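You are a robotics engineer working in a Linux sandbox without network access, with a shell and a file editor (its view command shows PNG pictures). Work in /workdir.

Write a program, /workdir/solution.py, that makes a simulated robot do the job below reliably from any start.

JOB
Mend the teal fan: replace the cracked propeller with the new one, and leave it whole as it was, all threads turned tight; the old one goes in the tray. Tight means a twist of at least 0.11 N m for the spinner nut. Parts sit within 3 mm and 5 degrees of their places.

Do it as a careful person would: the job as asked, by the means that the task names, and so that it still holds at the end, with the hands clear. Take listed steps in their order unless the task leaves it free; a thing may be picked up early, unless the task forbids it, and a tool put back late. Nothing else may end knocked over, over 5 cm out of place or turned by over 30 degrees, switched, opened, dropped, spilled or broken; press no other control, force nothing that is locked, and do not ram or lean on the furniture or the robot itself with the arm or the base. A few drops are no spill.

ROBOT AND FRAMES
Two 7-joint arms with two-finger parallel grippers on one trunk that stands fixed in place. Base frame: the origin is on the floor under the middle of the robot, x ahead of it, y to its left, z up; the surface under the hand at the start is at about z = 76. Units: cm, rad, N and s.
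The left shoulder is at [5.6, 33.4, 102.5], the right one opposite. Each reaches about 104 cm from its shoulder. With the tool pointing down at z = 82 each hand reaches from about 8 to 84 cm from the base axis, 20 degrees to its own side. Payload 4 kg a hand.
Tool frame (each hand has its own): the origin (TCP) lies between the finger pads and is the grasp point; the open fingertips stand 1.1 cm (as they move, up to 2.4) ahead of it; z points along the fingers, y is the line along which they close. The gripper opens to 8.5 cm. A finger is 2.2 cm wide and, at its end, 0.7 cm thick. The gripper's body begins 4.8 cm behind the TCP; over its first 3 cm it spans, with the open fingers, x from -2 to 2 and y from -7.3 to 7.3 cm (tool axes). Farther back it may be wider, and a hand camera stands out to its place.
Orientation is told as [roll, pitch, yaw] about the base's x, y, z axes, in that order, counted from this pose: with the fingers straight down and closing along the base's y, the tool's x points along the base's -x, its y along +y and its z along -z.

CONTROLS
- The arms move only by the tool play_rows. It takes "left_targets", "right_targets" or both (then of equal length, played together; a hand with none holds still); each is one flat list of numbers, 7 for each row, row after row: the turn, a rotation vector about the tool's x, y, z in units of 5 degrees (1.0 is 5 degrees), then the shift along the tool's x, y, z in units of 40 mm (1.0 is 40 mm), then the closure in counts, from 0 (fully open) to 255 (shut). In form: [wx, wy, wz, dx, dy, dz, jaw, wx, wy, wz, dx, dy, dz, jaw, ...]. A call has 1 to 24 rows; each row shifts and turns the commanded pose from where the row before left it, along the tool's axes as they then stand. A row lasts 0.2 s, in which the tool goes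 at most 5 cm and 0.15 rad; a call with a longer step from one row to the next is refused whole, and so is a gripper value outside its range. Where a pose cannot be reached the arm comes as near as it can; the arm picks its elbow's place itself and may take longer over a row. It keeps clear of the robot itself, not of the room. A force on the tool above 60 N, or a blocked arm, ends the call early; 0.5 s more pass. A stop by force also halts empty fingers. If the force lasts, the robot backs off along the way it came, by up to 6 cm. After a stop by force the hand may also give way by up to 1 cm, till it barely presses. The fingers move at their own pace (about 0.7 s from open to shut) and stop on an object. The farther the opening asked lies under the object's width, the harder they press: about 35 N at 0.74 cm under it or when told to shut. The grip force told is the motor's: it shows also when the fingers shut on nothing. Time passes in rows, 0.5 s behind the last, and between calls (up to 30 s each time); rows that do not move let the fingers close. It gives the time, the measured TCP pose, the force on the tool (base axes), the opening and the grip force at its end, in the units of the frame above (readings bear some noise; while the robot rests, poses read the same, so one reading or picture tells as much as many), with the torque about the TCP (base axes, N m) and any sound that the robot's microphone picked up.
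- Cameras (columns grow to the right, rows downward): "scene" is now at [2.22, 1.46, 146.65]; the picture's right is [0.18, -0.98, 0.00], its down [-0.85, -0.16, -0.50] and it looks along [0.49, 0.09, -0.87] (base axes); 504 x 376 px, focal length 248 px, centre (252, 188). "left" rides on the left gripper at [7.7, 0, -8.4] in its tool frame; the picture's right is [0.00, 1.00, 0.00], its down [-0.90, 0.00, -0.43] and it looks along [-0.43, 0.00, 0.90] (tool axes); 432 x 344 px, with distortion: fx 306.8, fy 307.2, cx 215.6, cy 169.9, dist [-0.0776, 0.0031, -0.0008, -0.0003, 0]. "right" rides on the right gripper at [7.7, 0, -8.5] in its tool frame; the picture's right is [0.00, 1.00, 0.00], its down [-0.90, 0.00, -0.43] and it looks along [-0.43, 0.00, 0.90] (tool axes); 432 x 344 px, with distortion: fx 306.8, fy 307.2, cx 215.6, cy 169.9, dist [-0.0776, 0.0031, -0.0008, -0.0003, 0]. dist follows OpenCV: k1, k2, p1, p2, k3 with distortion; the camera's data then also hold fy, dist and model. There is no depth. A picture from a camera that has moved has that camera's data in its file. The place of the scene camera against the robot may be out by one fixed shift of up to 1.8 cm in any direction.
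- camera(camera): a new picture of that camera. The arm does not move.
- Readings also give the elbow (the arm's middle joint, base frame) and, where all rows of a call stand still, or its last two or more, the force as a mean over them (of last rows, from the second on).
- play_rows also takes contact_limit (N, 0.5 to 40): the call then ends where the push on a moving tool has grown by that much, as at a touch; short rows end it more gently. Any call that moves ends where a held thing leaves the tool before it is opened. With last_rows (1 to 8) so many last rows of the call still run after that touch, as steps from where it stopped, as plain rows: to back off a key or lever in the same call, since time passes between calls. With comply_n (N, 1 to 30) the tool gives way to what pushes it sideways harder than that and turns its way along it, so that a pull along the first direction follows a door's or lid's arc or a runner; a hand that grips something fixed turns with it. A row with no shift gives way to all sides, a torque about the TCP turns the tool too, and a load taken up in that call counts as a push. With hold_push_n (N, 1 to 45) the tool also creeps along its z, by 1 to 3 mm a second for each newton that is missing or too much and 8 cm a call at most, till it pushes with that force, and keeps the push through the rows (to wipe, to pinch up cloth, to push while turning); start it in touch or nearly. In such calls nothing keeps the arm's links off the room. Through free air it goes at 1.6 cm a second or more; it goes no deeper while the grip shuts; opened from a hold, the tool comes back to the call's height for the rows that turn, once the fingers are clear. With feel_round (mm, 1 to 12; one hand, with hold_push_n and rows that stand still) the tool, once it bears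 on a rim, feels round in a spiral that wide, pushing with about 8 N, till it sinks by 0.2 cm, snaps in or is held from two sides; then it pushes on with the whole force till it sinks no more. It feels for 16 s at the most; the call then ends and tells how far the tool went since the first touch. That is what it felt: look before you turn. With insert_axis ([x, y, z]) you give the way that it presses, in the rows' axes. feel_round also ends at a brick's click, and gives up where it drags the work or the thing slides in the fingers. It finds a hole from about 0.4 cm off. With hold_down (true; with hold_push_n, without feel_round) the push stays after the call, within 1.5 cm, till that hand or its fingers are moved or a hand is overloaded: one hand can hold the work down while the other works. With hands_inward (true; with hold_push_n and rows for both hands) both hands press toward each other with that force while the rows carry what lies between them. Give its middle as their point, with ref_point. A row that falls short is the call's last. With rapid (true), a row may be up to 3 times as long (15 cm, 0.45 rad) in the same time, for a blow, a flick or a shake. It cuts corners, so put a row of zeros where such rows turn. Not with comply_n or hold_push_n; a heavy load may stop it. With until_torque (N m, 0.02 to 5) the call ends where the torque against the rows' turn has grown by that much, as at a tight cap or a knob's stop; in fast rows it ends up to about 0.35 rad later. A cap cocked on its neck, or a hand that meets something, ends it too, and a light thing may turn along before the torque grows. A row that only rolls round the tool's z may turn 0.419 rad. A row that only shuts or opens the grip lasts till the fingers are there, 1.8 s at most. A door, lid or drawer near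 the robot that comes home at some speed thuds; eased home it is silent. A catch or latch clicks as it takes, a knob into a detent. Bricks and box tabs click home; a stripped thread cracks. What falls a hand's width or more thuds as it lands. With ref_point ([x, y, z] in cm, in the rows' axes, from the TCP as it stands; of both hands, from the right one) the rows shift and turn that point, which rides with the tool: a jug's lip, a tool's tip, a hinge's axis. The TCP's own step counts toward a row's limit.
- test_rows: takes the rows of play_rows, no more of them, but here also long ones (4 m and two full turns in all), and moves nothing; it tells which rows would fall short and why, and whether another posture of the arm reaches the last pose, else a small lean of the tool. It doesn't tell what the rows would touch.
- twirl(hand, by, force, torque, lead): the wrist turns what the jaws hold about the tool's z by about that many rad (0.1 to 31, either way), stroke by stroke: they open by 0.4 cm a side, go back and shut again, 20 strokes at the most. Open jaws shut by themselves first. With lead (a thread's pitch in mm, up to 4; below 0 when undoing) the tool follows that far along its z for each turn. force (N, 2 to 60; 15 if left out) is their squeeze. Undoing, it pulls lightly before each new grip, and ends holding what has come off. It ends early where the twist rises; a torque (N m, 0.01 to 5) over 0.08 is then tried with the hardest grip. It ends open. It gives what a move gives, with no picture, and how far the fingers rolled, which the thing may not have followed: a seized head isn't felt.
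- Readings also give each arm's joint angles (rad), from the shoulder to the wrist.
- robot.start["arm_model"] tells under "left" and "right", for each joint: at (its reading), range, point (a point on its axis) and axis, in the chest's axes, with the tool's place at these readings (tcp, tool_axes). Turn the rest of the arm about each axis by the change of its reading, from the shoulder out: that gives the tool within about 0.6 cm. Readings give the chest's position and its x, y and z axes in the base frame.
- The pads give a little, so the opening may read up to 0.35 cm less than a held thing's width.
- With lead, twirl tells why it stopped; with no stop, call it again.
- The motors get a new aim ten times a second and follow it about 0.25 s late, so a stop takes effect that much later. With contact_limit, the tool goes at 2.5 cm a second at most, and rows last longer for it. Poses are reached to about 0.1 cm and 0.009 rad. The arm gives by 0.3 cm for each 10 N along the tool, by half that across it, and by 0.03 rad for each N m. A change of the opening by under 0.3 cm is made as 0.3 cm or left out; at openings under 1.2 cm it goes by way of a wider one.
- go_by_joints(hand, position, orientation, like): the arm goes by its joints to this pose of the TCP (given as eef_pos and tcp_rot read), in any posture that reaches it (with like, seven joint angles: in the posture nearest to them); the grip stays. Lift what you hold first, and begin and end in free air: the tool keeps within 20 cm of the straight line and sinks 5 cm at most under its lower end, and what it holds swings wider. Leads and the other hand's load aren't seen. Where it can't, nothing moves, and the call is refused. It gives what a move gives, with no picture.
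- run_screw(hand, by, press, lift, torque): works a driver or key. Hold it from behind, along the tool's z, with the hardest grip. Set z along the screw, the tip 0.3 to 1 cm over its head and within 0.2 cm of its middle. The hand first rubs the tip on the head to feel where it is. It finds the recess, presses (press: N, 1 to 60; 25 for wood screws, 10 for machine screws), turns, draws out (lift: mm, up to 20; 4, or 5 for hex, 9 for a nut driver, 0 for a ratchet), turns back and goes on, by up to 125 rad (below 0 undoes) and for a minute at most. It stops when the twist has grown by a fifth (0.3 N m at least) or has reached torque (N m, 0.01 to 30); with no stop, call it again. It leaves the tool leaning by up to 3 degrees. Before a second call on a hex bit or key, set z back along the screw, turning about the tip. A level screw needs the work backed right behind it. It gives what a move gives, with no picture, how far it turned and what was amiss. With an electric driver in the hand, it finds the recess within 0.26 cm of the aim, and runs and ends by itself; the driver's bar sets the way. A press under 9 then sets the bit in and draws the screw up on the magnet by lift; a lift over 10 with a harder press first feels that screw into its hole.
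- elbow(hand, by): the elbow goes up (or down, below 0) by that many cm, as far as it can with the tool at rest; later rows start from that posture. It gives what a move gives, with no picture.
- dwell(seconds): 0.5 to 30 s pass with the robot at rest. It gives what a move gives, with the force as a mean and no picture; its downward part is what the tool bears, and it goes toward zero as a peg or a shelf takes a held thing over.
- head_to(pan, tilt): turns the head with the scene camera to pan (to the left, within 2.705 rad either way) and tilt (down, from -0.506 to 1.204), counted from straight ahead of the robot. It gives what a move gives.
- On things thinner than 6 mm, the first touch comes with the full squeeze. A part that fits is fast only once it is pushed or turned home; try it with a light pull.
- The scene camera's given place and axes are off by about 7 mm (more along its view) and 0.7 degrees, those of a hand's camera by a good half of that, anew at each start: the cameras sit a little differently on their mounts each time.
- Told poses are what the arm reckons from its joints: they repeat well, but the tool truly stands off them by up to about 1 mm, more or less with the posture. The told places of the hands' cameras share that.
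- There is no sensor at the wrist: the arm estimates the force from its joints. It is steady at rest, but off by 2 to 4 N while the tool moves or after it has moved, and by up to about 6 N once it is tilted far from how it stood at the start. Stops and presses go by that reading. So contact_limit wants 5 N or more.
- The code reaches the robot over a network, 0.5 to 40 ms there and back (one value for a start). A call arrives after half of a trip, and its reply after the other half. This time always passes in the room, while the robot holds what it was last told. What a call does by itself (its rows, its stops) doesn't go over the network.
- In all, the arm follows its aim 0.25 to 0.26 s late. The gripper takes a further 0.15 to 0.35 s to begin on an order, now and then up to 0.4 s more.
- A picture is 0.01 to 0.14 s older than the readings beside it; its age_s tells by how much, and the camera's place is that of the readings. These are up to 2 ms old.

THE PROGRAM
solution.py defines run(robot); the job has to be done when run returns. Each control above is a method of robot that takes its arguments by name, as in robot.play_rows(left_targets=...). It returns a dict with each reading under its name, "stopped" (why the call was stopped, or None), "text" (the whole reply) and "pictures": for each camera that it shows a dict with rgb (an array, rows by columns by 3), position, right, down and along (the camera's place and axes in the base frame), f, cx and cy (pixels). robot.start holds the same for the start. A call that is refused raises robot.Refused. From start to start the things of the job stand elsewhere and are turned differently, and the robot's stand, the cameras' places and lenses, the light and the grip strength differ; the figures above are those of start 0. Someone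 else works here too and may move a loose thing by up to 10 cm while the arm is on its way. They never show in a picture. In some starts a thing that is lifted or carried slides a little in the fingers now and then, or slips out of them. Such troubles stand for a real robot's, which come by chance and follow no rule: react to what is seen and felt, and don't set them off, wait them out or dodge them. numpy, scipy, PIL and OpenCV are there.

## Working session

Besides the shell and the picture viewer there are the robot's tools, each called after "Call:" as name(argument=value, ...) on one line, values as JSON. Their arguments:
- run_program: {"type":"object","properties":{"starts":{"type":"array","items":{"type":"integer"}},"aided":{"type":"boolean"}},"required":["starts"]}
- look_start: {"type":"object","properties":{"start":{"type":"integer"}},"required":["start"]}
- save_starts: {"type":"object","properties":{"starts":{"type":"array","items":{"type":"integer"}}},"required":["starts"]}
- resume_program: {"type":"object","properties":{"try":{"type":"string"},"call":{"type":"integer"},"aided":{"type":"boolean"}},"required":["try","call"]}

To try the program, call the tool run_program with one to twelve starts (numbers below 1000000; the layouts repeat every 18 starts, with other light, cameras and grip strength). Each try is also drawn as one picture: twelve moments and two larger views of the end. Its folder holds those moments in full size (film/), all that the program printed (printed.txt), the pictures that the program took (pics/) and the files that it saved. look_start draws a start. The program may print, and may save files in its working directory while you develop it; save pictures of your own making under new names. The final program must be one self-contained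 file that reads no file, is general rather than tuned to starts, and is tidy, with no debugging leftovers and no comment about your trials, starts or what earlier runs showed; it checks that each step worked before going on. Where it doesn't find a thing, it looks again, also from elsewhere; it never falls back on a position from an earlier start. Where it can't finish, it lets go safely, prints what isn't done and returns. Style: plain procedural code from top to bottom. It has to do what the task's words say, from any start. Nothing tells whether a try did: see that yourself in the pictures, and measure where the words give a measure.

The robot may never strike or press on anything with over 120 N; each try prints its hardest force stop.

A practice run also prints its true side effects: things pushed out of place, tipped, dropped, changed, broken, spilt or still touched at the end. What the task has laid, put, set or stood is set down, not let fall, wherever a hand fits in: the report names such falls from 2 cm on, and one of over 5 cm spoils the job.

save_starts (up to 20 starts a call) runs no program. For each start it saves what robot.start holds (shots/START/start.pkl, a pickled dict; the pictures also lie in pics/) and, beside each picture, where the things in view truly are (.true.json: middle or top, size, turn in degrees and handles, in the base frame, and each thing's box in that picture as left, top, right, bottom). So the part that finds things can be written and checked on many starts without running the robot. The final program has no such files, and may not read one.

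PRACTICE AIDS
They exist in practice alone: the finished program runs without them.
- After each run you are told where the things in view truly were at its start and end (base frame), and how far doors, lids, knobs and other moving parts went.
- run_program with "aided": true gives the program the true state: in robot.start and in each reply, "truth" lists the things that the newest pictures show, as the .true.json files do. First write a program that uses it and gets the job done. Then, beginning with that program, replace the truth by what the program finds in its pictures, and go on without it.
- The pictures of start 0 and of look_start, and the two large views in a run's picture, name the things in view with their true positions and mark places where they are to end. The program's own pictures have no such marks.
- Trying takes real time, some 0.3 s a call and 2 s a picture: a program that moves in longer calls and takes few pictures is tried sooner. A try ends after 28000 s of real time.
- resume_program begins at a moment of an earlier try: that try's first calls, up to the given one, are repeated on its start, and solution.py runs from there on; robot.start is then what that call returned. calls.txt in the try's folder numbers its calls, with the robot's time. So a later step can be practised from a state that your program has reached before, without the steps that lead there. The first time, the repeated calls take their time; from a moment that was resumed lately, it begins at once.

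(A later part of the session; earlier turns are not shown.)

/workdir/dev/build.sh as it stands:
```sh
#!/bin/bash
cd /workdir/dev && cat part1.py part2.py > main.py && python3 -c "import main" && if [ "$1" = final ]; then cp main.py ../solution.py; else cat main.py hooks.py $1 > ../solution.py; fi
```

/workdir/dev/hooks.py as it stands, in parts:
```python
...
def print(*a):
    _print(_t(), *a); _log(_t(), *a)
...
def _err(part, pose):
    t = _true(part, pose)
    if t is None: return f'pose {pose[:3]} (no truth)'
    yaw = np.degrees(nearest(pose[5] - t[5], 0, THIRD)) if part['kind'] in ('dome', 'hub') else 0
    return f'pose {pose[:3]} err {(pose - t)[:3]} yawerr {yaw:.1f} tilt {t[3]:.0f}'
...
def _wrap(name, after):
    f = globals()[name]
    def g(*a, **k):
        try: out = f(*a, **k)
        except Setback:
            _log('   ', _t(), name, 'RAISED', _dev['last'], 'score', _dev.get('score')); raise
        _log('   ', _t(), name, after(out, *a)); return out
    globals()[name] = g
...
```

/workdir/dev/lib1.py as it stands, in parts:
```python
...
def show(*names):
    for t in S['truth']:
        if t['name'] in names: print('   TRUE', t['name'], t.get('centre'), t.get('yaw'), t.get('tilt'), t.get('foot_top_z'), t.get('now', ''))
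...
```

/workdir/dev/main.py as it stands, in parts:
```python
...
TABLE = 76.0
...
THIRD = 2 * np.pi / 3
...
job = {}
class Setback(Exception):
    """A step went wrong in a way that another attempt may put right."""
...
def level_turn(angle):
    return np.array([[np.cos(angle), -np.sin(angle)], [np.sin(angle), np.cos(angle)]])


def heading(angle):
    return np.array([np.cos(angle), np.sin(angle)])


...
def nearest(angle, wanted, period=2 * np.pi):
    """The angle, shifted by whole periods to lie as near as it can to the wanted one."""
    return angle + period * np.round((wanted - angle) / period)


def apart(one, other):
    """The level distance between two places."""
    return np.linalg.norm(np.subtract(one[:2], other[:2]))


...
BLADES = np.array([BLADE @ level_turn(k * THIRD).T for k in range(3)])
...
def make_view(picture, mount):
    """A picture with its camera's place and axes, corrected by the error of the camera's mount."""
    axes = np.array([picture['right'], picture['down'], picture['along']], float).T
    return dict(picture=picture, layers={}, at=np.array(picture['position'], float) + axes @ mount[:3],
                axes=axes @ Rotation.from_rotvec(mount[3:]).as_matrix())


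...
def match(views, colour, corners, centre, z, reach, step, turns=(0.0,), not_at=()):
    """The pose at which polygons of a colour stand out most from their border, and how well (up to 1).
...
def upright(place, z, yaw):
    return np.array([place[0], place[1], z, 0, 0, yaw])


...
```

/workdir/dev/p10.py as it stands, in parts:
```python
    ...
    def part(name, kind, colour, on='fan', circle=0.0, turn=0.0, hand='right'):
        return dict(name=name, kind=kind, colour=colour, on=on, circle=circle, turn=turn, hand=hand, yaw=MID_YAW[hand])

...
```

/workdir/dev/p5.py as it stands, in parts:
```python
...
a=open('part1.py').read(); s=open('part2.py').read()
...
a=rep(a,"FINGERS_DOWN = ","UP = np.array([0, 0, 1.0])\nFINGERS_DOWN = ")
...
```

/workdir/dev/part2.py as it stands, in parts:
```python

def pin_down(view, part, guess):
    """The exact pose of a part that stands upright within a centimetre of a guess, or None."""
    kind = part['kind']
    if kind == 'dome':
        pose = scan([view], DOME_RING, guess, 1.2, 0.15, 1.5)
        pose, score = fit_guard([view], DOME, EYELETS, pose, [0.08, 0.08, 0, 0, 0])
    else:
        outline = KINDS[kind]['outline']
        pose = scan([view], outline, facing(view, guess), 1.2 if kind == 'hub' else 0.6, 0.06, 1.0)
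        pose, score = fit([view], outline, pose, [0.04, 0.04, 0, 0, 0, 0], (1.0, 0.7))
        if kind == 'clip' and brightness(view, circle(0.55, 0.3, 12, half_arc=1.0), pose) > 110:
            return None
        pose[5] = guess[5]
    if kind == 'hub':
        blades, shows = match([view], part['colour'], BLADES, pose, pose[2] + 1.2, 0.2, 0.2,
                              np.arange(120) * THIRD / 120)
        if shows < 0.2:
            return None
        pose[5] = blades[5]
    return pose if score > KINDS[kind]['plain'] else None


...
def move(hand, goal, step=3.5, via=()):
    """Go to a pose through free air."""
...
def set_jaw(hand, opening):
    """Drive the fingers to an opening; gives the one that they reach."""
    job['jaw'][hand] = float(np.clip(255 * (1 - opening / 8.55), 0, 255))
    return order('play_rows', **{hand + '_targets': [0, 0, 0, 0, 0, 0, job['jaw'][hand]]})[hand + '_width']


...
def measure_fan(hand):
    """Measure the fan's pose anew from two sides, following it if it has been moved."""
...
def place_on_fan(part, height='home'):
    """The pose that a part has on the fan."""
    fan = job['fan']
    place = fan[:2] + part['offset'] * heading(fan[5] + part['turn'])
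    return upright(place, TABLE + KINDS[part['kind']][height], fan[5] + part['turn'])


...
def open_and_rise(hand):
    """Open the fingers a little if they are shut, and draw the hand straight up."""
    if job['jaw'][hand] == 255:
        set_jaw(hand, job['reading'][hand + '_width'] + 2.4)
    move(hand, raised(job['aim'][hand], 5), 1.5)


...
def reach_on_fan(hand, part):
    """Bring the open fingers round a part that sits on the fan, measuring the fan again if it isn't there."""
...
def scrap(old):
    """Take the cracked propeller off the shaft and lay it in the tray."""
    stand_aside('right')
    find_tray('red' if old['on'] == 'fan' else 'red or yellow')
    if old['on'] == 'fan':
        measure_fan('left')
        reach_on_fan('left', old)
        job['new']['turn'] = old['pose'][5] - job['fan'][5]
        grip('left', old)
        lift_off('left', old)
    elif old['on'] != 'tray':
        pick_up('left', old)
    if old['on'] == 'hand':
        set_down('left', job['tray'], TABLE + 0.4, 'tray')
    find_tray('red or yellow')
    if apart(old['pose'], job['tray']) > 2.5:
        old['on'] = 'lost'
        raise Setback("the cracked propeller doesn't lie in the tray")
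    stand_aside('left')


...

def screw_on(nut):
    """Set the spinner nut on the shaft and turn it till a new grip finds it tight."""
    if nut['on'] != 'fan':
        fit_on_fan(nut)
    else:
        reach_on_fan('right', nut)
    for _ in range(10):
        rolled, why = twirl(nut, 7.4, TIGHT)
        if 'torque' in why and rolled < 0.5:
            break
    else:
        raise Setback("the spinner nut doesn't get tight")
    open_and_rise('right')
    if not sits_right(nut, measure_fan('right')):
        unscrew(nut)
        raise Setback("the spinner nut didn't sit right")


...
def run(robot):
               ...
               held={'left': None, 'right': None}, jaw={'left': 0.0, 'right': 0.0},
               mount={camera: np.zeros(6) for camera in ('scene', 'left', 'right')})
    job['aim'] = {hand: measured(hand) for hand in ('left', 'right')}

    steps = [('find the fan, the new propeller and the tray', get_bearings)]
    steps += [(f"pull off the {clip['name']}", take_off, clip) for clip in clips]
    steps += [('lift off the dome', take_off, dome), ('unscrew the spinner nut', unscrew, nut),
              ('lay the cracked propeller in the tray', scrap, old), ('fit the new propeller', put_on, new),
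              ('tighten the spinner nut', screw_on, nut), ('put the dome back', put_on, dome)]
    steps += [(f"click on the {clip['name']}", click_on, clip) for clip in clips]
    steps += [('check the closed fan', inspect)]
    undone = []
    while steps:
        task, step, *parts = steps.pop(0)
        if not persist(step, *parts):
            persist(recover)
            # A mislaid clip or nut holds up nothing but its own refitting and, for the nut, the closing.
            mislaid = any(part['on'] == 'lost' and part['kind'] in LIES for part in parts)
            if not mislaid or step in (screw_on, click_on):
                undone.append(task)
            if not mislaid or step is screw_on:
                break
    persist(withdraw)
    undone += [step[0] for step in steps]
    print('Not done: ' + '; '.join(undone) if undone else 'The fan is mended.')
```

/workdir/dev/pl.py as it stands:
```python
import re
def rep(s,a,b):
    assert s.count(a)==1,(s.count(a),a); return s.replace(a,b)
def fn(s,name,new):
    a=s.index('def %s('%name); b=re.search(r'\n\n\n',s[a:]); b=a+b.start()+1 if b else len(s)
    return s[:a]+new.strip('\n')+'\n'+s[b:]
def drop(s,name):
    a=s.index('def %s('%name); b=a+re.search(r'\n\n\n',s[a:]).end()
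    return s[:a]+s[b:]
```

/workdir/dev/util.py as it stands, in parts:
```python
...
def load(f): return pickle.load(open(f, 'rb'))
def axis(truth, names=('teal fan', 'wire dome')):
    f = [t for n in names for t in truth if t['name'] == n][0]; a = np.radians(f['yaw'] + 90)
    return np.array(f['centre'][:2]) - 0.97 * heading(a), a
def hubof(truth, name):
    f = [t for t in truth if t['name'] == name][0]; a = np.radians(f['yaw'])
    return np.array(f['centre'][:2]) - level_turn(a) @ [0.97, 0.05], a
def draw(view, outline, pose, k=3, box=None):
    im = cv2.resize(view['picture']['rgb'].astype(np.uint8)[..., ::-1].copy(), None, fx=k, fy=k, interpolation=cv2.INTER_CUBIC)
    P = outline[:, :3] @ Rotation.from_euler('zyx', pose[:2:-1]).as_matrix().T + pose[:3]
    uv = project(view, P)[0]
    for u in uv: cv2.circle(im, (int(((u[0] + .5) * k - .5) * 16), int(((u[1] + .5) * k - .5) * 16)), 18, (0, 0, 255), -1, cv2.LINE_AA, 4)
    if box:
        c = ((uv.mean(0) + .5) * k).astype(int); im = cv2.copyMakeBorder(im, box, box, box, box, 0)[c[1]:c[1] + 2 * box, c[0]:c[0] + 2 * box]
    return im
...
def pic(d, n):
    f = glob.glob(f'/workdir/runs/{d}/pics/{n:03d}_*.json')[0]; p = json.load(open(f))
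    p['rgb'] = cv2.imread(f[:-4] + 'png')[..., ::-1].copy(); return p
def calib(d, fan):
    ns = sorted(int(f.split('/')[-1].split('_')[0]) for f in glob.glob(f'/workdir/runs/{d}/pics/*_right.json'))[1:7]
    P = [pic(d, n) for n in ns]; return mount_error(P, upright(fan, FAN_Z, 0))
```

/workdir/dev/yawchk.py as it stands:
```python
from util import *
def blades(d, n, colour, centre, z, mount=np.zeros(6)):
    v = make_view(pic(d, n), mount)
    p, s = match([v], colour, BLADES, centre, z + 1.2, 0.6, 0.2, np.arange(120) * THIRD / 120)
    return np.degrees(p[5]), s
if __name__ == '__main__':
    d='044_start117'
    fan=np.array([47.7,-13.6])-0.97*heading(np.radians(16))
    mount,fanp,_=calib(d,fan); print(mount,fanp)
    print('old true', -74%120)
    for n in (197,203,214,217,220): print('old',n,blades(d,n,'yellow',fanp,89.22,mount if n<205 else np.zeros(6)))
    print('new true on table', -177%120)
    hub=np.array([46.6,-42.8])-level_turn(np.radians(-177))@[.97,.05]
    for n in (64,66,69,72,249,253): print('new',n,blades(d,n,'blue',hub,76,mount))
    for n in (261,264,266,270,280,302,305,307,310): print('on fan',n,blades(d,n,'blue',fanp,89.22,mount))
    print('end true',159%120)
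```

```bash
cd /workdir/dev && cat > yaw2.py <<'E'
from yawchk import *
d='044_start117'
fan=np.array([47.7,-13.6])-0.97*heading(np.radians(16))
mount,fanp,_=calib(d,fan)
hub=np.array([46.6,-42.8])-level_turn(np.radians(-177))@[.97,.05]
B=np.vstack([np.c_[np.linspace(a,b,8),np.full(8,1.2)] for bl in BLADES for a,b in zip(bl,np.roll(bl,-1,0))])
ims=[]
for n,c,z,y in ((220,fanp,89.22,46),(249,hub,76,63),(253,hub,76,63),(255,fanp,95.65,46),(261,fanp,89.22,46),(224,fanp,89.22,46)):
    v=make_view(pic(d,n),mount if n>240 else np.zeros(6))
    ims.append(cv2.resize(draw(v,B,upright(c,z,np.radians(y)),2),None,fx=.7,fy=.7,interpolation=cv2.INTER_AREA))
    p=v['picture']; print(n,np.round(p['position'],2),np.degrees(np.arctan2(p['right'][1],p['right'][0])))
cv2.imwrite('../v/a.png',np.vstack([np.hstack(ims[:3]),np.hstack(ims[3:])]))
E
python3 yaw2.py
```

```text
220 [ 52.28 -18.82 106.38] -132.22358339620553
249 [ 53.12 -37.6   98.75] -47.2167682210652
253 [ 53.07 -37.66  88.76] -47.22486527610825
255 [ 53.71 -10.79 108.32] -66.04681880444879
261 [ 53.59 -17.27 115.04] -116.12430339365521
224 [ 52.26 -18.9  101.97] -132.5562034422436
```

View /workdir/v/a.png

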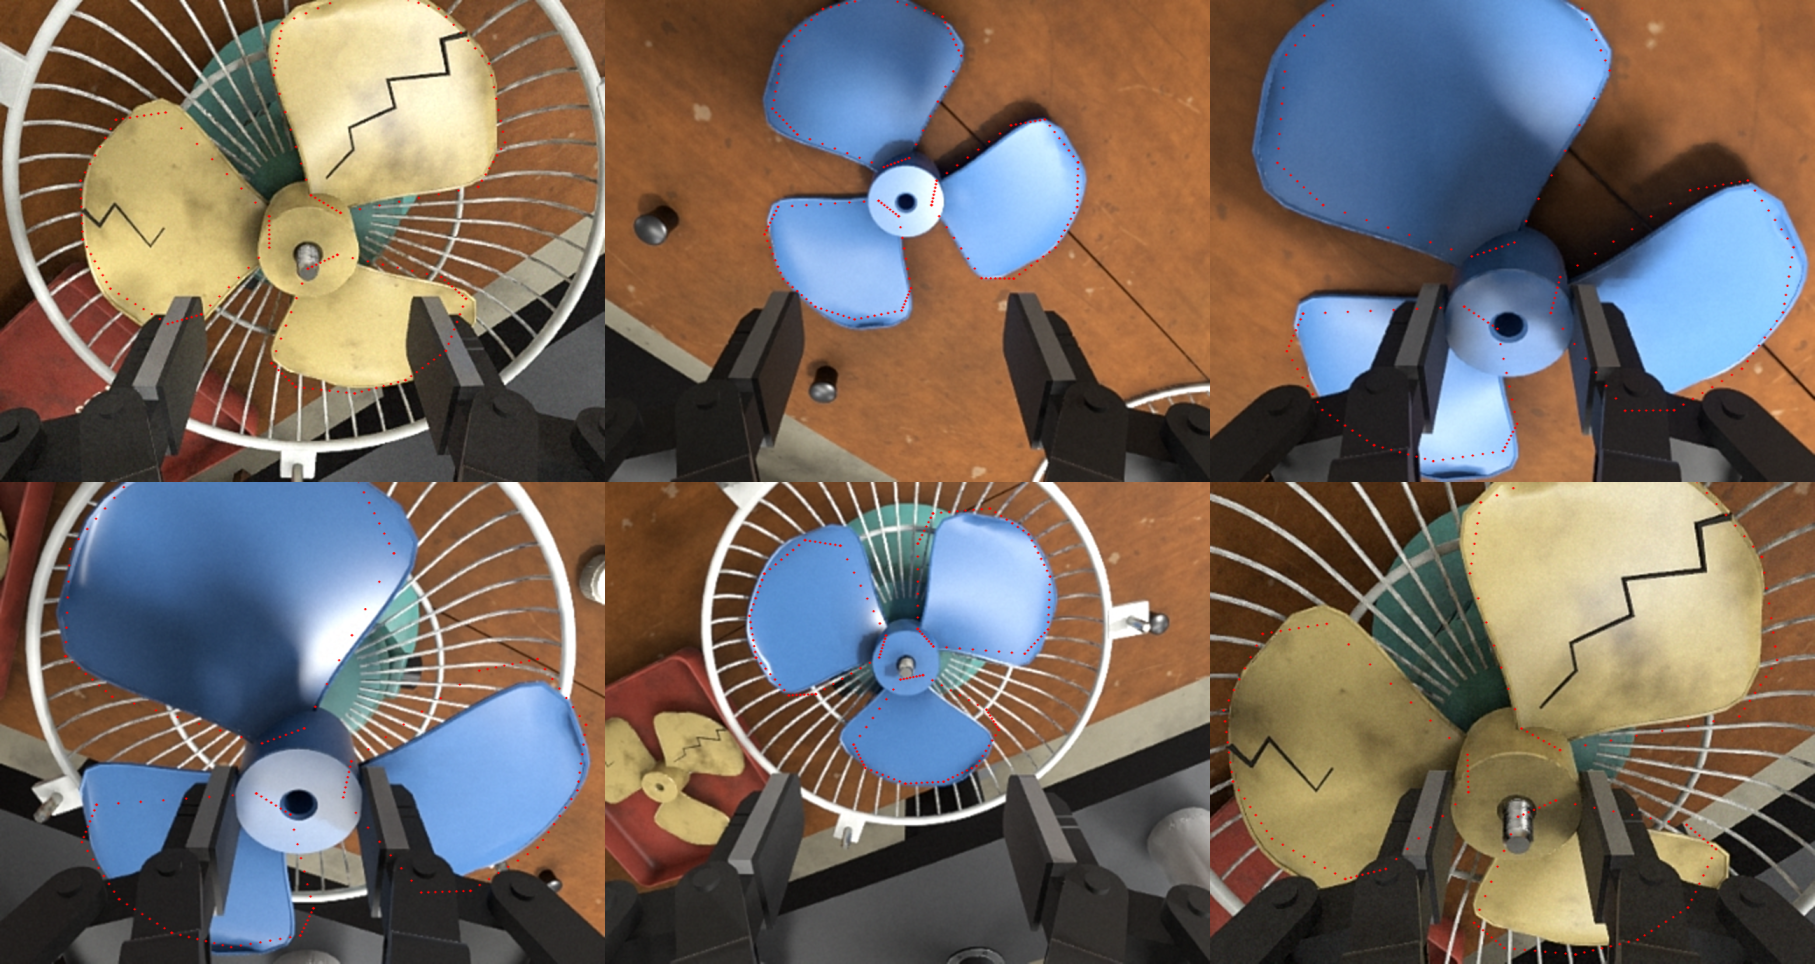

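```bash
cd /workdir/dev && cat > yaw3.py <<'E'
from util import *
import re
for d in sorted(glob.glob('../runs/038_*')+glob.glob('../runs/041_*')):
    log=open(d+'/log.txt').read()
    m=re.search(r'measure_fan right (\d+)_right_measure_fan[^\n]*\n[^\n]*sits_right True new prop',log)
    o=re.findall(r'pin_down cracked propeller \d+_left_reach_for[^\n]*yawerr (\S+)',log)
    if not m: continue
    n=int(m.group(1)); D=[load(f'{d}/{k:03d}_right_measure_fan.pkl') for k in (n-1,n)]
    views=[make_view(x['pic'],x['mount']) for x in D]
    c,a=hubof(D[1]['truth'],'new propeller'); fa=axis(D[1]['truth'],('teal fan',))[1]
    home=upright(D[1]['fan'],TABLE+13.22,0)
    p,s=match(views,'blue',BLADES,home,home[2]+1.2,0.2,0.2,np.arange(120)*THIRD/120)
    print(d[8:],'new meas err %.1f score %.2f'%(np.degrees(nearest(p[5]-a,0,THIRD)),s),'old est err',o[:1],'true off %.1f'%np.degrees(nearest(a-fa+np.pi/2,0,THIRD)))
E
python3 yaw3.py
```

```text
038_start90 new meas err 1.0 score 0.75 old est err ['-1.0'] true off 0.0
038_start91 new meas err 1.0 score 0.76 old est err ['0.0'] true off -1.0
038_start94 new meas err 1.0 score 0.80 old est err ['0.0'] true off -1.0
038_start95 new meas err 1.0 score 0.74 old est err ['-2.0'] true off 1.0
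038_start96 new meas err 2.0 score 0.73 old est err ['-2.0'] true off -2.0
041_start100 new meas err 1.0 score 0.76 old est err ['2.0'] true off 2.0
041_start101 new meas err 1.0 score 0.77 old est err ['0.0'] true off -1.0
041_start102 new meas err 3.0 score 0.78 old est err ['-1.0'] true off -2.0
041_start103 new meas err 1.0 score 0.76 old est err ['0.0'] true off -0.0
041_start104 new meas err 1.0 score 0.75 old est err ['2.0'] true off 1.0
041_start98 new meas err 1.0 score 0.77 old est err ['2.0'] true off 2.0
```

```bash
cd /workdir/dev && cat > yaw4.py <<'E'
from util import *
import re
for d in sorted(glob.glob('../runs/038_*')+glob.glob('../runs/041_*')):
    F=sorted(glob.glob(d+'/*_left_measure_fan.pkl'))[:2]
    if len(F)<2: continue
    D=[load(f) for f in F]
    views=[make_view(x['pic'],x['mount']) for x in D]
    c,a=hubof(D[1]['truth'],'cracked propeller')
    home=upright(D[1]['fan'],TABLE+13.22,0)
    p,s=match(views,'yellow',BLADES,home,home[2]+1.2,0.2,0.2,np.arange(120)*THIRD/120)
    print(d[8:],'old meas err %.1f score %.2f'%(np.degrees(nearest(p[5]-a,0,THIRD)),s), 'fan drift %.2f'%apart(c,home))
E
python3 yaw4.py
```

```text
038_start89 old meas err 1.0 score 0.80 fan drift 0.08
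038_start90 old meas err 1.0 score 0.75 fan drift 0.06
038_start91 old meas err 2.0 score 0.78 fan drift 0.14
038_start92 old meas err 0.0 score 0.81 fan drift 0.03
038_start93 old meas err 2.0 score 0.60 fan drift 0.04
038_start94 old meas err 2.0 score 0.78 fan drift 0.10
038_start95 old meas err 1.0 score 0.77 fan drift 0.04
038_start96 old meas err 0.0 score 0.79 fan drift 0.06
041_start100 old meas err 1.0 score 0.75 fan drift 0.03
041_start101 old meas err 0.0 score 0.73 fan drift 0.07
041_start102 old meas err 1.0 score 0.80 fan drift 0.04
041_start103 old meas err 1.0 score 0.79 fan drift 0.05
041_start104 old meas err 1.0 score 0.79 fan drift 0.12
041_start97 old meas err 1.0 score 0.77 fan drift 0.04
041_start98 old meas err 2.0 score 0.78 fan drift 0.03
041_start99 old meas err 1.0 score 0.77 fan drift 0.03
```

```bash
cd /workdir/dev && python3 - <<'E'
from pl import *
s=open('part2.py').read()
s=rep(s,'''def pin_down(view, part, guess):''','''def blades_of(views, part, hub):
    """The turn of a propeller's blades about its hub, and how well they show."""
    pose, shows = match(views, part['colour'], BLADES, hub, hub[2] + 1.2, 0.2, 0.2, np.arange(120) * THIRD / 120)
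    return pose[5], shows


def pin_down(view, part, guess):''')
s=rep(s,'''        blades, shows = match([view], part['colour'], BLADES, pose, pose[2] + 1.2, 0.2, 0.2,
                              np.arange(120) * THIRD / 120)
        if shows < 0.2:
            return None
        pose[5] = blades[5]
''','''        pose[5], shows = blades_of([view], part, pose)
        if shows < 0.2:
            return None
''')
s=rep(s,'''        measure_fan('left')
        reach_on_fan('left', old)
        job['new']['turn'] = old['pose'][5] - job['fan'][5]
''','''        views = measure_fan('left')
        job['new']['turn'] = blades_of(views, old, place_on_fan(old))[0] - job['fan'][5]
        reach_on_fan('left', old)
''')
s=rep(s,'''def screw_on(nut):''','''def line_up(new):
    """Turn the new propeller on the shaft till its blades stand as the old ones stood."""
    for _ in range(3):
        views, home = measure_fan('right'), place_on_fan(new)
        off = nearest(blades_of(views, new, home)[0] - home[5], 0, THIRD)
        if abs(off) < 0.045:
            return
        reach_on_fan('right', new)
        set_jaw('right', 0)
        move('right', job['aim']['right'] - [0, 0, 0, 0, 0, off], 0.3)
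        open_and_rise('right')
    raise Setback("the blades don't line up")


def screw_on(nut):''')
s=rep(s,'''              ('tighten the spinner nut', screw_on, nut), ('put the dome back', put_on, dome)]
''','''              ('line up its blades', line_up, new), ('tighten the spinner nut', screw_on, nut),
              ('put the dome back', put_on, dome)]
''')
s=rep(s,'''            if not mislaid or step is screw_on:
                break
''','''            if step is screw_on or not (mislaid or step is line_up):
                break
''')
open('part2.py','w').write(s)
E
cat > x13.py <<'E'
_fit_on_fan = fit_on_fan
def fit_on_fan(part):
    if part is not job['new']: return _fit_on_fan(part)
    extra = [0.12, -0.2, 0.6, -0.9][int(np.asarray(job['robot'].start['pictures']['scene']['rgb']).sum()) % 4]
    print('FORCED turn', np.degrees(extra))
    part['turn'] += extra
    try: _fit_on_fan(part)
    finally: part['turn'] -= extra
_wrap('blades_of', lambda o, v, p, h: f"{p['name']} {len(v)} {np.degrees(o[0]):.1f} {o[1]:.2f} home {np.degrees(place_on_fan(p)[5]) % 120:.1f} " + _err(p, np.r_[h[:5], o[0]]))
E
awk 'length>120' part2.py; ./build.sh x13.py
```

```text
(no output)
```

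Call:
run_program(starts=[117,118,123,124], aided=true)

```text
start 117: the program ran to its end; ended at 1211 s after 387 calls; force stops 0; side effects: none; picture: runs/045_start117/film.png
truly, at the start (base frame, cm): teal fan middle [47.7, -13.6, 84.8], turned -74.0 degrees; new propeller middle [46.6, -42.8, 77.5], turned -177.0 degrees; wire dome middle [47.7, -13.6, 94.5], turned -74.0 degrees; spinner nut middle [46.8, -13.8, 93.4], turned -74.0 degrees; push-on clip middle [59.0, -10.4, 93.3], turned -74.0 degrees; push-on clip middle [37.7, -5.0, 93.3], turned -74.0 degrees; push-on clip middle [43.7, -26.2, 93.3], turned -74.0 degrees; cracked propeller middle [47.1, -14.8, 90.7], turned -74.0 degrees; tray top [42.1, 17.1, 76.4], turned -93.0 degrees; teal fan leaflet middle [81.0, 1.2, 89.3], turned -90.0 degrees; tray middle [42.1, 17.1, 77.7], turned -93.0 degrees; test block lid middle [62.2, 25.0, 79.0], turned to -0.0 degrees (shut 0.0, open 100.0); quick-connect test block middle [63.0, 25.0, 78.1], turned -90.0 degrees
truly, at the end (base frame, cm): teal fan middle [47.7, -13.6, 84.8], turned -74.0 degrees; new propeller middle [47.0, -14.8, 90.7], turned -74.0 degrees; wire dome middle [47.8, -13.6, 94.5], turned -74.0 degrees; push-on clip middle [59.0, -10.4, 93.3], turned -74.0 degrees; push-on clip middle [37.7, -5.0, 93.3], turned -75.0 degrees; push-on clip middle [43.7, -26.2, 93.3], turned -74.0 degrees; cracked propeller middle [42.4, 16.0, 77.9], turned -74.0 degrees; tray top [42.1, 17.1, 76.4], turned -93.0 degrees; new white capacitor middle [58.1, 48.7, 76.9], turned -70.0 degrees; new black capacitor middle [65.3, 51.9, 76.9], turned -20.0 degrees; test block lid middle [62.2, 25.0, 79.0], turned to -0.0 degrees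 (shut 0.0, open 100.0); capacitor meter middle [68.0, 60.0, 78.3], turned -90.0 degrees; quick-connect test block middle [63.0, 25.0, 78.1], turned -90.0 degrees; insulating tape middle [57.0, 70.0, 76.9], turned -90.0 degrees; tray middle [42.1, 17.1, 77.7], turned -93.0 degrees
truly, parts that move: test block lid turns from 0 (shut) to 100 (open) degrees: -0 at the start, -0 to -0 on the way, -0 at the end; fan head turns from 0 (shut) to 35 (open) degrees: 0.1 at the start, 0.1 to 0.1 on the way, 0.1 at the end; fan rotor turns from 0 (shut) to 360 (open) degrees: -0 at the start, -0 to -0 on the way, -0 at the end
[642s #199] FORCED turn -51.56620156177409
[1211s #387] The fan is mended.

start 118: the program ran to its end; ended at 1186 s after 389 calls; force stops 0; side effects: none; picture: runs/045_start118/film.png
truly, at the start (base frame, cm): teal fan middle [35.8, -13.1, 84.8], turned -111.0 degrees; new propeller middle [39.7, -49.9, 77.5], turned 28.0 degrees; wire dome middle [35.8, -13.2, 94.5], turned -111.0 degrees; push-on clip middle [46.8, -17.3, 93.3], turned -111.0 degrees; push-on clip middle [32.9, -0.3, 93.3], turned -111.0 degrees; push-on clip middle [25.1, -20.8, 93.3], turned -111.0 degrees; cracked propeller middle [34.6, -13.7, 90.7], turned -111.0 degrees; tray top [32.8, 17.8, 76.4], turned -93.0 degrees; teal fan leaflet middle [72.0, -1.2, 89.3], turned -90.0 degrees; test block lid middle [52.2, 25.0, 79.0], turned to -0.0 degrees (shut 0.0, open 100.0); quick-connect test block middle [53.0, 25.0, 78.1], turned -90.0 degrees; tray middle [32.8, 17.8, 77.7], turned -93.0 degrees
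truly, at the end (base frame, cm): teal fan middle [35.7, -13.2, 84.8], turned -111.0 degrees; new propeller middle [35.8, -12.7, 90.7], turned 9.0 degrees; wire dome middle [35.8, -13.2, 94.5], turned -111.0 degrees; push-on clip middle [46.7, -17.5, 93.3], turned -112.0 degrees; push-on clip middle [33.0, -0.3, 93.3], turned -112.0 degrees; push-on clip middle [24.9, -20.8, 93.3], turned -110.0 degrees; cracked propeller middle [32.6, 16.7, 77.9], turned -111.0 degrees; tray top [32.8, 17.8, 76.4], turned -93.0 degrees; new white capacitor middle [48.1, 48.7, 76.9], turned -70.0 degrees; meter test key middle [50.8, 60.0, 79.8], slid to -0.0 (shut 0.0, open 0.2); new black capacitor middle [55.3, 51.9, 76.9], turned -20.0 degrees; test block lid middle [52.2, 25.0, 79.0], turned to -0.0 degrees (shut 0.0, open 100.0); red motor lead middle [70.5, -49.7, 83.2]; capacitor meter middle [58.0, 60.0, 78.3], turned -90.0 degrees; quick-connect test block middle [53.0, 25.0, 78.1], turned -90.0 degrees; fan head middle [77.0, -50.4, 86.1], turned to 0.1 degrees (shut 0.0, open 35.0)
truly, parts that move: test block lid turns from 0 (shut) to 100 (open) degrees: -0 at the start, -0 to -0 on the way, -0 at the end; fan head turns from 0 (shut) to 35 (open) degrees: 0.1 at the start, 0.1 to 0.1 on the way, 0.1 at the end; meter test key slides from 0 (shut) to 2 (open) mm: -0 at the start, -0 to -0 on the way, -0 at the end; fan rotor turns from 0 (shut) to 360 (open) degrees: -0 at the start, -0 to -0 on the way, -0 at the end
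[634s #202] FORCED turn 34.37746770784939
[1186s #389] The fan is mended.

start 123: the program ran to its end; ended at 1225 s after 398 calls; force stops 0; side effects: none; picture: runs/045_start123/film.png
truly, at the start (base frame, cm): teal fan middle [51.6, -3.6, 84.8], turned -88.0 degrees; new propeller middle [46.7, -33.1, 77.5], turned -136.0 degrees; wire dome middle [51.6, -3.6, 94.5], turned -88.0 degrees; spinner nut middle [50.6, -3.7, 93.4], turned -88.0 degrees; push-on clip middle [63.3, -3.2, 93.3], turned -88.0 degrees; push-on clip middle [43.9, 7.1, 93.3], turned -88.0 degrees; push-on clip middle [44.7, -14.9, 93.3], turned -88.0 degrees; cracked propeller middle [50.7, -4.6, 90.7], turned -88.0 degrees; tray top [36.9, 26.6, 76.4], turned -87.0 degrees; tray middle [36.9, 26.6, 77.7], turned -87.0 degrees; test block lid middle [57.3, 35.0, 79.0], turned to -0.0 degrees (shut 0.0, open 100.0); teal fan leaflet middle [76.0, 7.0, 89.3], turned -90.0 degrees; quick-connect test block middle [58.0, 35.0, 78.1], turned -90.0 degrees
truly, at the end (base frame, cm): teal fan middle [51.6, -3.6, 84.8], turned -88.0 degrees; new propeller middle [49.9, -3.2, 90.7], turned 150.0 degrees; wire dome middle [51.7, -3.7, 94.5], turned -88.0 degrees; push-on clip middle [63.4, -3.3, 93.3], turned -88.0 degrees; push-on clip middle [44.0, 7.1, 93.3], turned -89.0 degrees; push-on clip middle [44.6, -14.8, 93.3], turned -88.0 degrees; cracked propeller middle [37.1, 25.7, 77.9], turned -88.0 degrees; tray top [36.9, 26.6, 76.4], turned -87.0 degrees; test block lid middle [57.3, 35.0, 79.0], turned to -0.0 degrees (shut 0.0, open 100.0); new white capacitor middle [53.1, 58.7, 76.9], turned -70.0 degrees; quick-connect test block middle [58.0,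 35.0, 78.1], turned -90.0 degrees; tray middle [36.9, 26.6, 77.7], turned -87.0 degrees; new black capacitor middle [60.3, 61.9, 76.9], turned -20.0 degrees; red motor lead middle [75.5, -39.7, 83.2]; taped splice middle [71.4, -50.7, 76.5], turned -90.0 degrees
truly, parts that move: test block lid turns from 0 (shut) to 100 (open) degrees: -0 at the start, -0 to -0 on the way, -0 at the end; fan head turns from 0 (shut) to 35 (open) degrees: 0.1 at the start, 0.1 to 0.1 on the way, 0.1 at the end; fan rotor turns from 0 (shut) to 360 (open) degrees: -0 at the start, -0 to -0 on the way, -0 at the end
[656s #204] FORCED turn 34.37746770784939
[1225s #398] The fan is mended.

start 124: the program ran to its end; ended at 1253 s after 415 calls; force stops 0; side effects: none; picture: runs/045_start124/film.png
truly, at the start (base frame, cm): teal fan middle [42.9, -8.9, 84.8], turned -72.0 degrees; new propeller middle [34.4, -40.6, 77.5], turned -57.0 degrees; wire dome middle [42.9, -8.9, 94.5], turned -72.0 degrees; spinner nut middle [42.0, -9.2, 93.4], turned -72.0 degrees; push-on clip middle [54.1, -5.3, 93.3], turned -72.0 degrees; push-on clip middle [32.6, -0.7, 93.3], turned -72.0 degrees; push-on clip middle [39.4, -21.6, 93.3], turned -72.0 degrees; cracked propeller middle [42.3, -10.1, 90.7], turned -72.0 degrees; tray top [32.8, 22.5, 76.4], turned -83.0 degrees; tray middle [32.8, 22.5, 77.7], turned -83.0 degrees
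truly, at the end (base frame, cm): teal fan middle [42.8, -9.0, 84.8], turned -73.0 degrees; new propeller middle [42.2, -10.2, 90.7], turned -73.0 degrees; wire dome middle [42.8, -9.0, 94.5], turned -72.0 degrees; push-on clip middle [32.6, -0.7, 93.3], turned -74.0 degrees; push-on clip middle [39.2, -21.7, 93.3], turned -72.0 degrees; cracked propeller middle [33.1, 21.7, 77.9], turned -72.0 degrees; tray top [32.8, 22.5, 76.4], turned -83.0 degrees; new white capacitor middle [48.1, 53.7, 76.9], turned -70.0 degrees; test block lid middle [52.3, 30.0, 79.0], turned to -0.0 degrees (shut 0.0, open 100.0); new black capacitor middle [55.3, 56.9, 76.9], turned -20.0 degrees; quick-connect test block middle [53.0, 30.0, 78.1], turned -90.0 degrees; red motor lead middle [70.5, -44.7, 83.2]; capacitor meter middle [58.0, 65.0, 78.3], turned -90.0 degrees; taped splice middle [66.4, -55.7, 76.5], turned -90.0 degrees; fan head middle [76.9, -45.4, 86.1], turned to 0.1 degrees (shut 0.0, open 35.0); tray middle [32.8, 22.5, 77.7], turned -83.0 degrees
truly, parts that move: fan head turns from 0 (shut) to 35 (open) degrees: 0.1 at the start, 0.1 to 0.1 on the way, 0.1 at the end; test block lid turns from 0 (shut) to 100 (open) degrees: -0 at the start, -0 to -0 on the way, -0 at the end; fan rotor turns from 0 (shut) to 360 (open) degrees: -0 at the start, -0 to -0 on the way, -0 at the end
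[266s #130] Setback: the dome has slipped out of the fingers
[678s #222] FORCED turn -11.459155902616466
[1253s #415] The fan is mended.
```

```bash
cd /workdir/runs; for d in 045_*; do echo == $d; grep "blades_of cracked propeller 2" $d/log.txt | cut -c1-200; sed -n '/STEP line_up/,/STEP screw_on/p' $d/log.txt | cut -c1-200; done
```

```text
== 045_start117
    [598s #180] blades_of cracked propeller 2 47.0 0.77 home 15.8 pose [ 46.75 -13.8   89.22] err [-0.04  0.08  0.02] yawerr 1.0 tilt 0
[697s #226] STEP line_up ['new propeller']
    [705s #231] measure_fan right 058_right_measure_fan score 0.57 fan [ 46.76 -13.87] 15.84 err [-0.01 -0.  ] -0.2 tilt 0
    [705s #231] blades_of new propeller 2 110.0 0.78 home 47.1 pose [ 46.76 -13.87  89.22] err [-0.04 -0.04  0.02] yawerr 1.0 tilt 0
    [711s #234] blades_of new propeller 1 110.0 0.66 home 47.1 pose [ 46.75 -13.91  89.21] err [-0.05 -0.07  0.01] yawerr 1.0 tilt 0
    [711s #234] pin_down new propeller 059_right_reach_for score 0.73 pose [ 46.75 -13.91  89.21] err [-0.05 -0.07  0.01] yawerr 1.0 tilt 0
    [731s #245] measure_fan right 061_right_measure_fan score 0.57 fan [ 46.78 -13.88] 15.80 err [ 0.01 -0.01] -0.2 tilt 0
    [731s #245] blades_of new propeller 2 47.0 0.71 home 47.0 pose [ 46.78 -13.88  89.22] err [-0.01 -0.1   0.02] yawerr 1.0 tilt 0
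[731s #245] STEP screw_on ['spinner nut']
== 045_start118
    [592s #183] blades_of cracked propeller 2 11.0 0.70 home 99.1 pose [ 34.91 -12.8   89.22] err [0.01 0.07 0.02] yawerr 2.0 tilt 0
[688s #229] STEP line_up ['new propeller']
    [696s #234] measure_fan right 058_right_measure_fan score 0.58 fan [ 34.9  -12.87] -20.97 err [ 0.01 -0.02] 0.0 tilt 0
    [696s #234] blades_of new propeller 2 47.0 0.77 home 10.9 pose [ 34.9  -12.87  89.22] err [-0.04  0.05  0.02] yawerr 2.0 tilt 0
    [702s #237] blades_of new propeller 1 47.0 0.58 home 10.9 pose [ 34.9  -12.8   89.27] err [-0.05  0.12  0.07] yawerr 2.0 tilt 0
    [702s #237] pin_down new propeller 059_right_reach_for score 0.71 pose [ 34.9  -12.8   89.27] err [-0.05  0.12  0.07] yawerr 2.0 tilt 0
    [722s #248] measure_fan right 061_right_measure_fan score 0.58 fan [ 34.89 -12.86] -20.97 err [-0.01 -0.01] 0.0 tilt 0
    [722s #248] blades_of new propeller 2 9.0 0.80 home 10.9 pose [ 34.89 -12.86  89.22] err [-0.06 -0.06  0.02] yawerr 0.0 tilt 0
[722s #248] STEP screw_on ['spinner nut']
== 045_start123
    [613s #186] blades_of cracked propeller 2 32.0 0.76 home 1.4 pose [50.65 -3.73 89.22] err [ 0.03 -0.09  0.02] yawerr 0.0 tilt 0
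[707s #230] STEP line_up ['new propeller']
    [715s #235] measure_fan right 058_right_measure_fan score 0.59 fan [50.65 -3.6 ] 1.61 err [0.02 0.04] -0.4 tilt 0
    [715s #235] blades_of new propeller 2 69.0 0.78 home 32.2 pose [50.65 -3.6  89.22] err [-0.11  0.03  0.02] yawerr 2.0 tilt 0
    [722s #238] blades_of new propeller 1 70.0 0.59 home 32.2 pose [50.64 -3.63 89.24] err [-0.11 -0.    0.04] yawerr 3.0 tilt 0
    [722s #238] pin_down new propeller 059_right_reach_for score 0.76 pose [50.64 -3.63 89.24] err [-0.11 -0.    0.04] yawerr 3.0 tilt 0
    [742s #249] measure_fan right 061_right_measure_fan score 0.59 fan [50.66 -3.61] 1.58 err [0.03 0.03] -0.4 tilt 0
    [742s #249] blades_of new propeller 2 31.0 0.76 home 32.2 pose [50.66 -3.61 89.22] err [-0.11  0.03  0.02] yawerr 1.0 tilt 0
[742s #249] STEP screw_on ['spinner nut']
== 045_start124
    [635s #203] blades_of cracked propeller 2 49.0 0.79 home 18.0 pose [41.97 -9.35 89.22] err [ 0.01 -0.16  0.02] yawerr 1.0 tilt 0
[731s #249] STEP line_up ['new propeller']
    [739s #254] measure_fan right 064_right_measure_fan score 0.59 fan [41.93 -9.23] 18.14 err [-0.05 -0.03] 0.1 tilt 0
    [739s #254] blades_of new propeller 2 39.0 0.71 home 49.2 pose [41.93 -9.23 89.22] err [-0.1   0.01  0.02] yawerr 2.0 tilt 0
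    [745s #257] blades_of new propeller 1 37.0 0.60 home 49.2 pose [42.02 -9.16 89.24] err [-0.02  0.08  0.04] yawerr 0.0 tilt 0
    [745s #257] pin_down new propeller 065_right_reach_for score 0.76 pose [42.02 -9.16 89.24] err [-0.02  0.08  0.04] yawerr 0.0 tilt 0
    [766s #268] measure_fan right 067_right_measure_fan score 0.59 fan [41.9  -9.22] 18.11 err [-0.07 -0.02] 0.1 tilt 0
    [766s #268] blades_of new propeller 2 49.0 0.72 home 49.1 pose [41.9  -9.22 89.22] err [-0.07 -0.03  0.02] yawerr 2.0 tilt 0
[766s #268] STEP screw_on ['spinner nut']
```

```bash
cd /workdir/dev && cp part1.py part1_v12.py && cp part2.py part2_v12.py && ./build.sh final && cp ../solution.py final_v12.py && awk 'length>120' ../solution.py | wc -l; wc -l ../solution.py; grep -n "truth\|open(\|pickle\|_dev\|FORCED" ../solution.py; grep -n "#" ../solution.py | grep -v -- "-----"; tail -32 ../solution.py
```

```text
0
1367 ../solution.py
15:AHEAD = (45.0, 0.0)  # the middle of the area that the head searches
16:FREE_DEPTH = 42.0  # of the bench, from its front edge to the things that stand at the back
19:THREAD = 1.25  # mm a turn
20:TIGHT = 0.19  # N m, well over the 0.11 that count as tight
27:# Hue in degrees, saturation and value from 0 to 255, each as (least, most).
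33:# What is known as the job goes on: the robot's readings and aims, and where each thing is.
66:# An outline is a list of points [x, y, z, tangent (3), wire width]; a width of 0 marks an edge.
120:# Per kind of part: its outline and the support at which that is plain; its radius; the height of the
121:# TCP over its underside, its width in the fingers and the opening before the grip; and the heights
122:# of its underside over the table: where it meets the shaft or post, where it comes to rest on that,
123:# where it is home, and about where it lands if it falls onto the fan.
132:# The coloured patch of each kind: its shape, its height, the fineness of the search and its turns.
342:        colours.append('black')  # shaded wires are dark too
1359:            # A mislaid clip or nut holds up nothing but its own refitting and, for the nut, the closing.
             for which, turn in (('far', 0.0), ('right', -THIRD), ('left', THIRD))]
    dome, nut = make_part('dome', 'dome', 'teal'), make_part('spinner nut', 'nut', 'white')
    old = make_part('cracked propeller', 'hub', 'yellow', hand='left')
    new = make_part('new propeller', 'hub', 'blue', on='lost')
    job.update(robot=robot, reading=robot.start, heard='', blocked=[], fan=upright(AHEAD, FAN_Z, 0),
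               parts=[*clips, dome, nut, old, new], clips=clips, dome=dome, nut=nut, old=old, new=new,
               held={'left': None, 'right': None}, jaw={'left': 0.0, 'right': 0.0},
               mount={camera: np.zeros(6) for camera in ('scene', 'left', 'right')})
    job['aim'] = {hand: measured(hand) for hand in ('left', 'right')}

    steps = [('find the fan, the new propeller and the tray', get_bearings)]
    steps += [(f"pull off the {clip['name']}", take_off, clip) for clip in clips]
    steps += [('lift off the dome', take_off, dome), ('unscrew the spinner nut', unscrew, nut),
              ('lay the cracked propeller in the tray', scrap, old), ('fit the new propeller', put_on, new),
              ('line up its blades', line_up, new), ('tighten the spinner nut', screw_on, nut),
              ('put the dome back', put_on, dome)]
    steps += [(f"click on the {clip['name']}", click_on, clip) for clip in clips]
    steps += [('check the closed fan', inspect)]
    undone = []
    while steps:
        task, step, *parts = steps.pop(0)
        if not persist(step, *parts):
            persist(recover)
            # A mislaid clip or nut holds up nothing but its own refitting and, for the nut, the closing.
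            mislaid = any(part['on'] == 'lost' and part['kind'] in LIES for part in parts)
            if not mislaid or step in (screw_on, click_on):
                undone.append(task)
            if step is screw_on or not (mislaid or step is line_up):
                break
    persist(withdraw)
    undone += [step[0] for step in steps]
    print('Not done: ' + '; '.join(undone) if undone else 'The fan is mended.')
```

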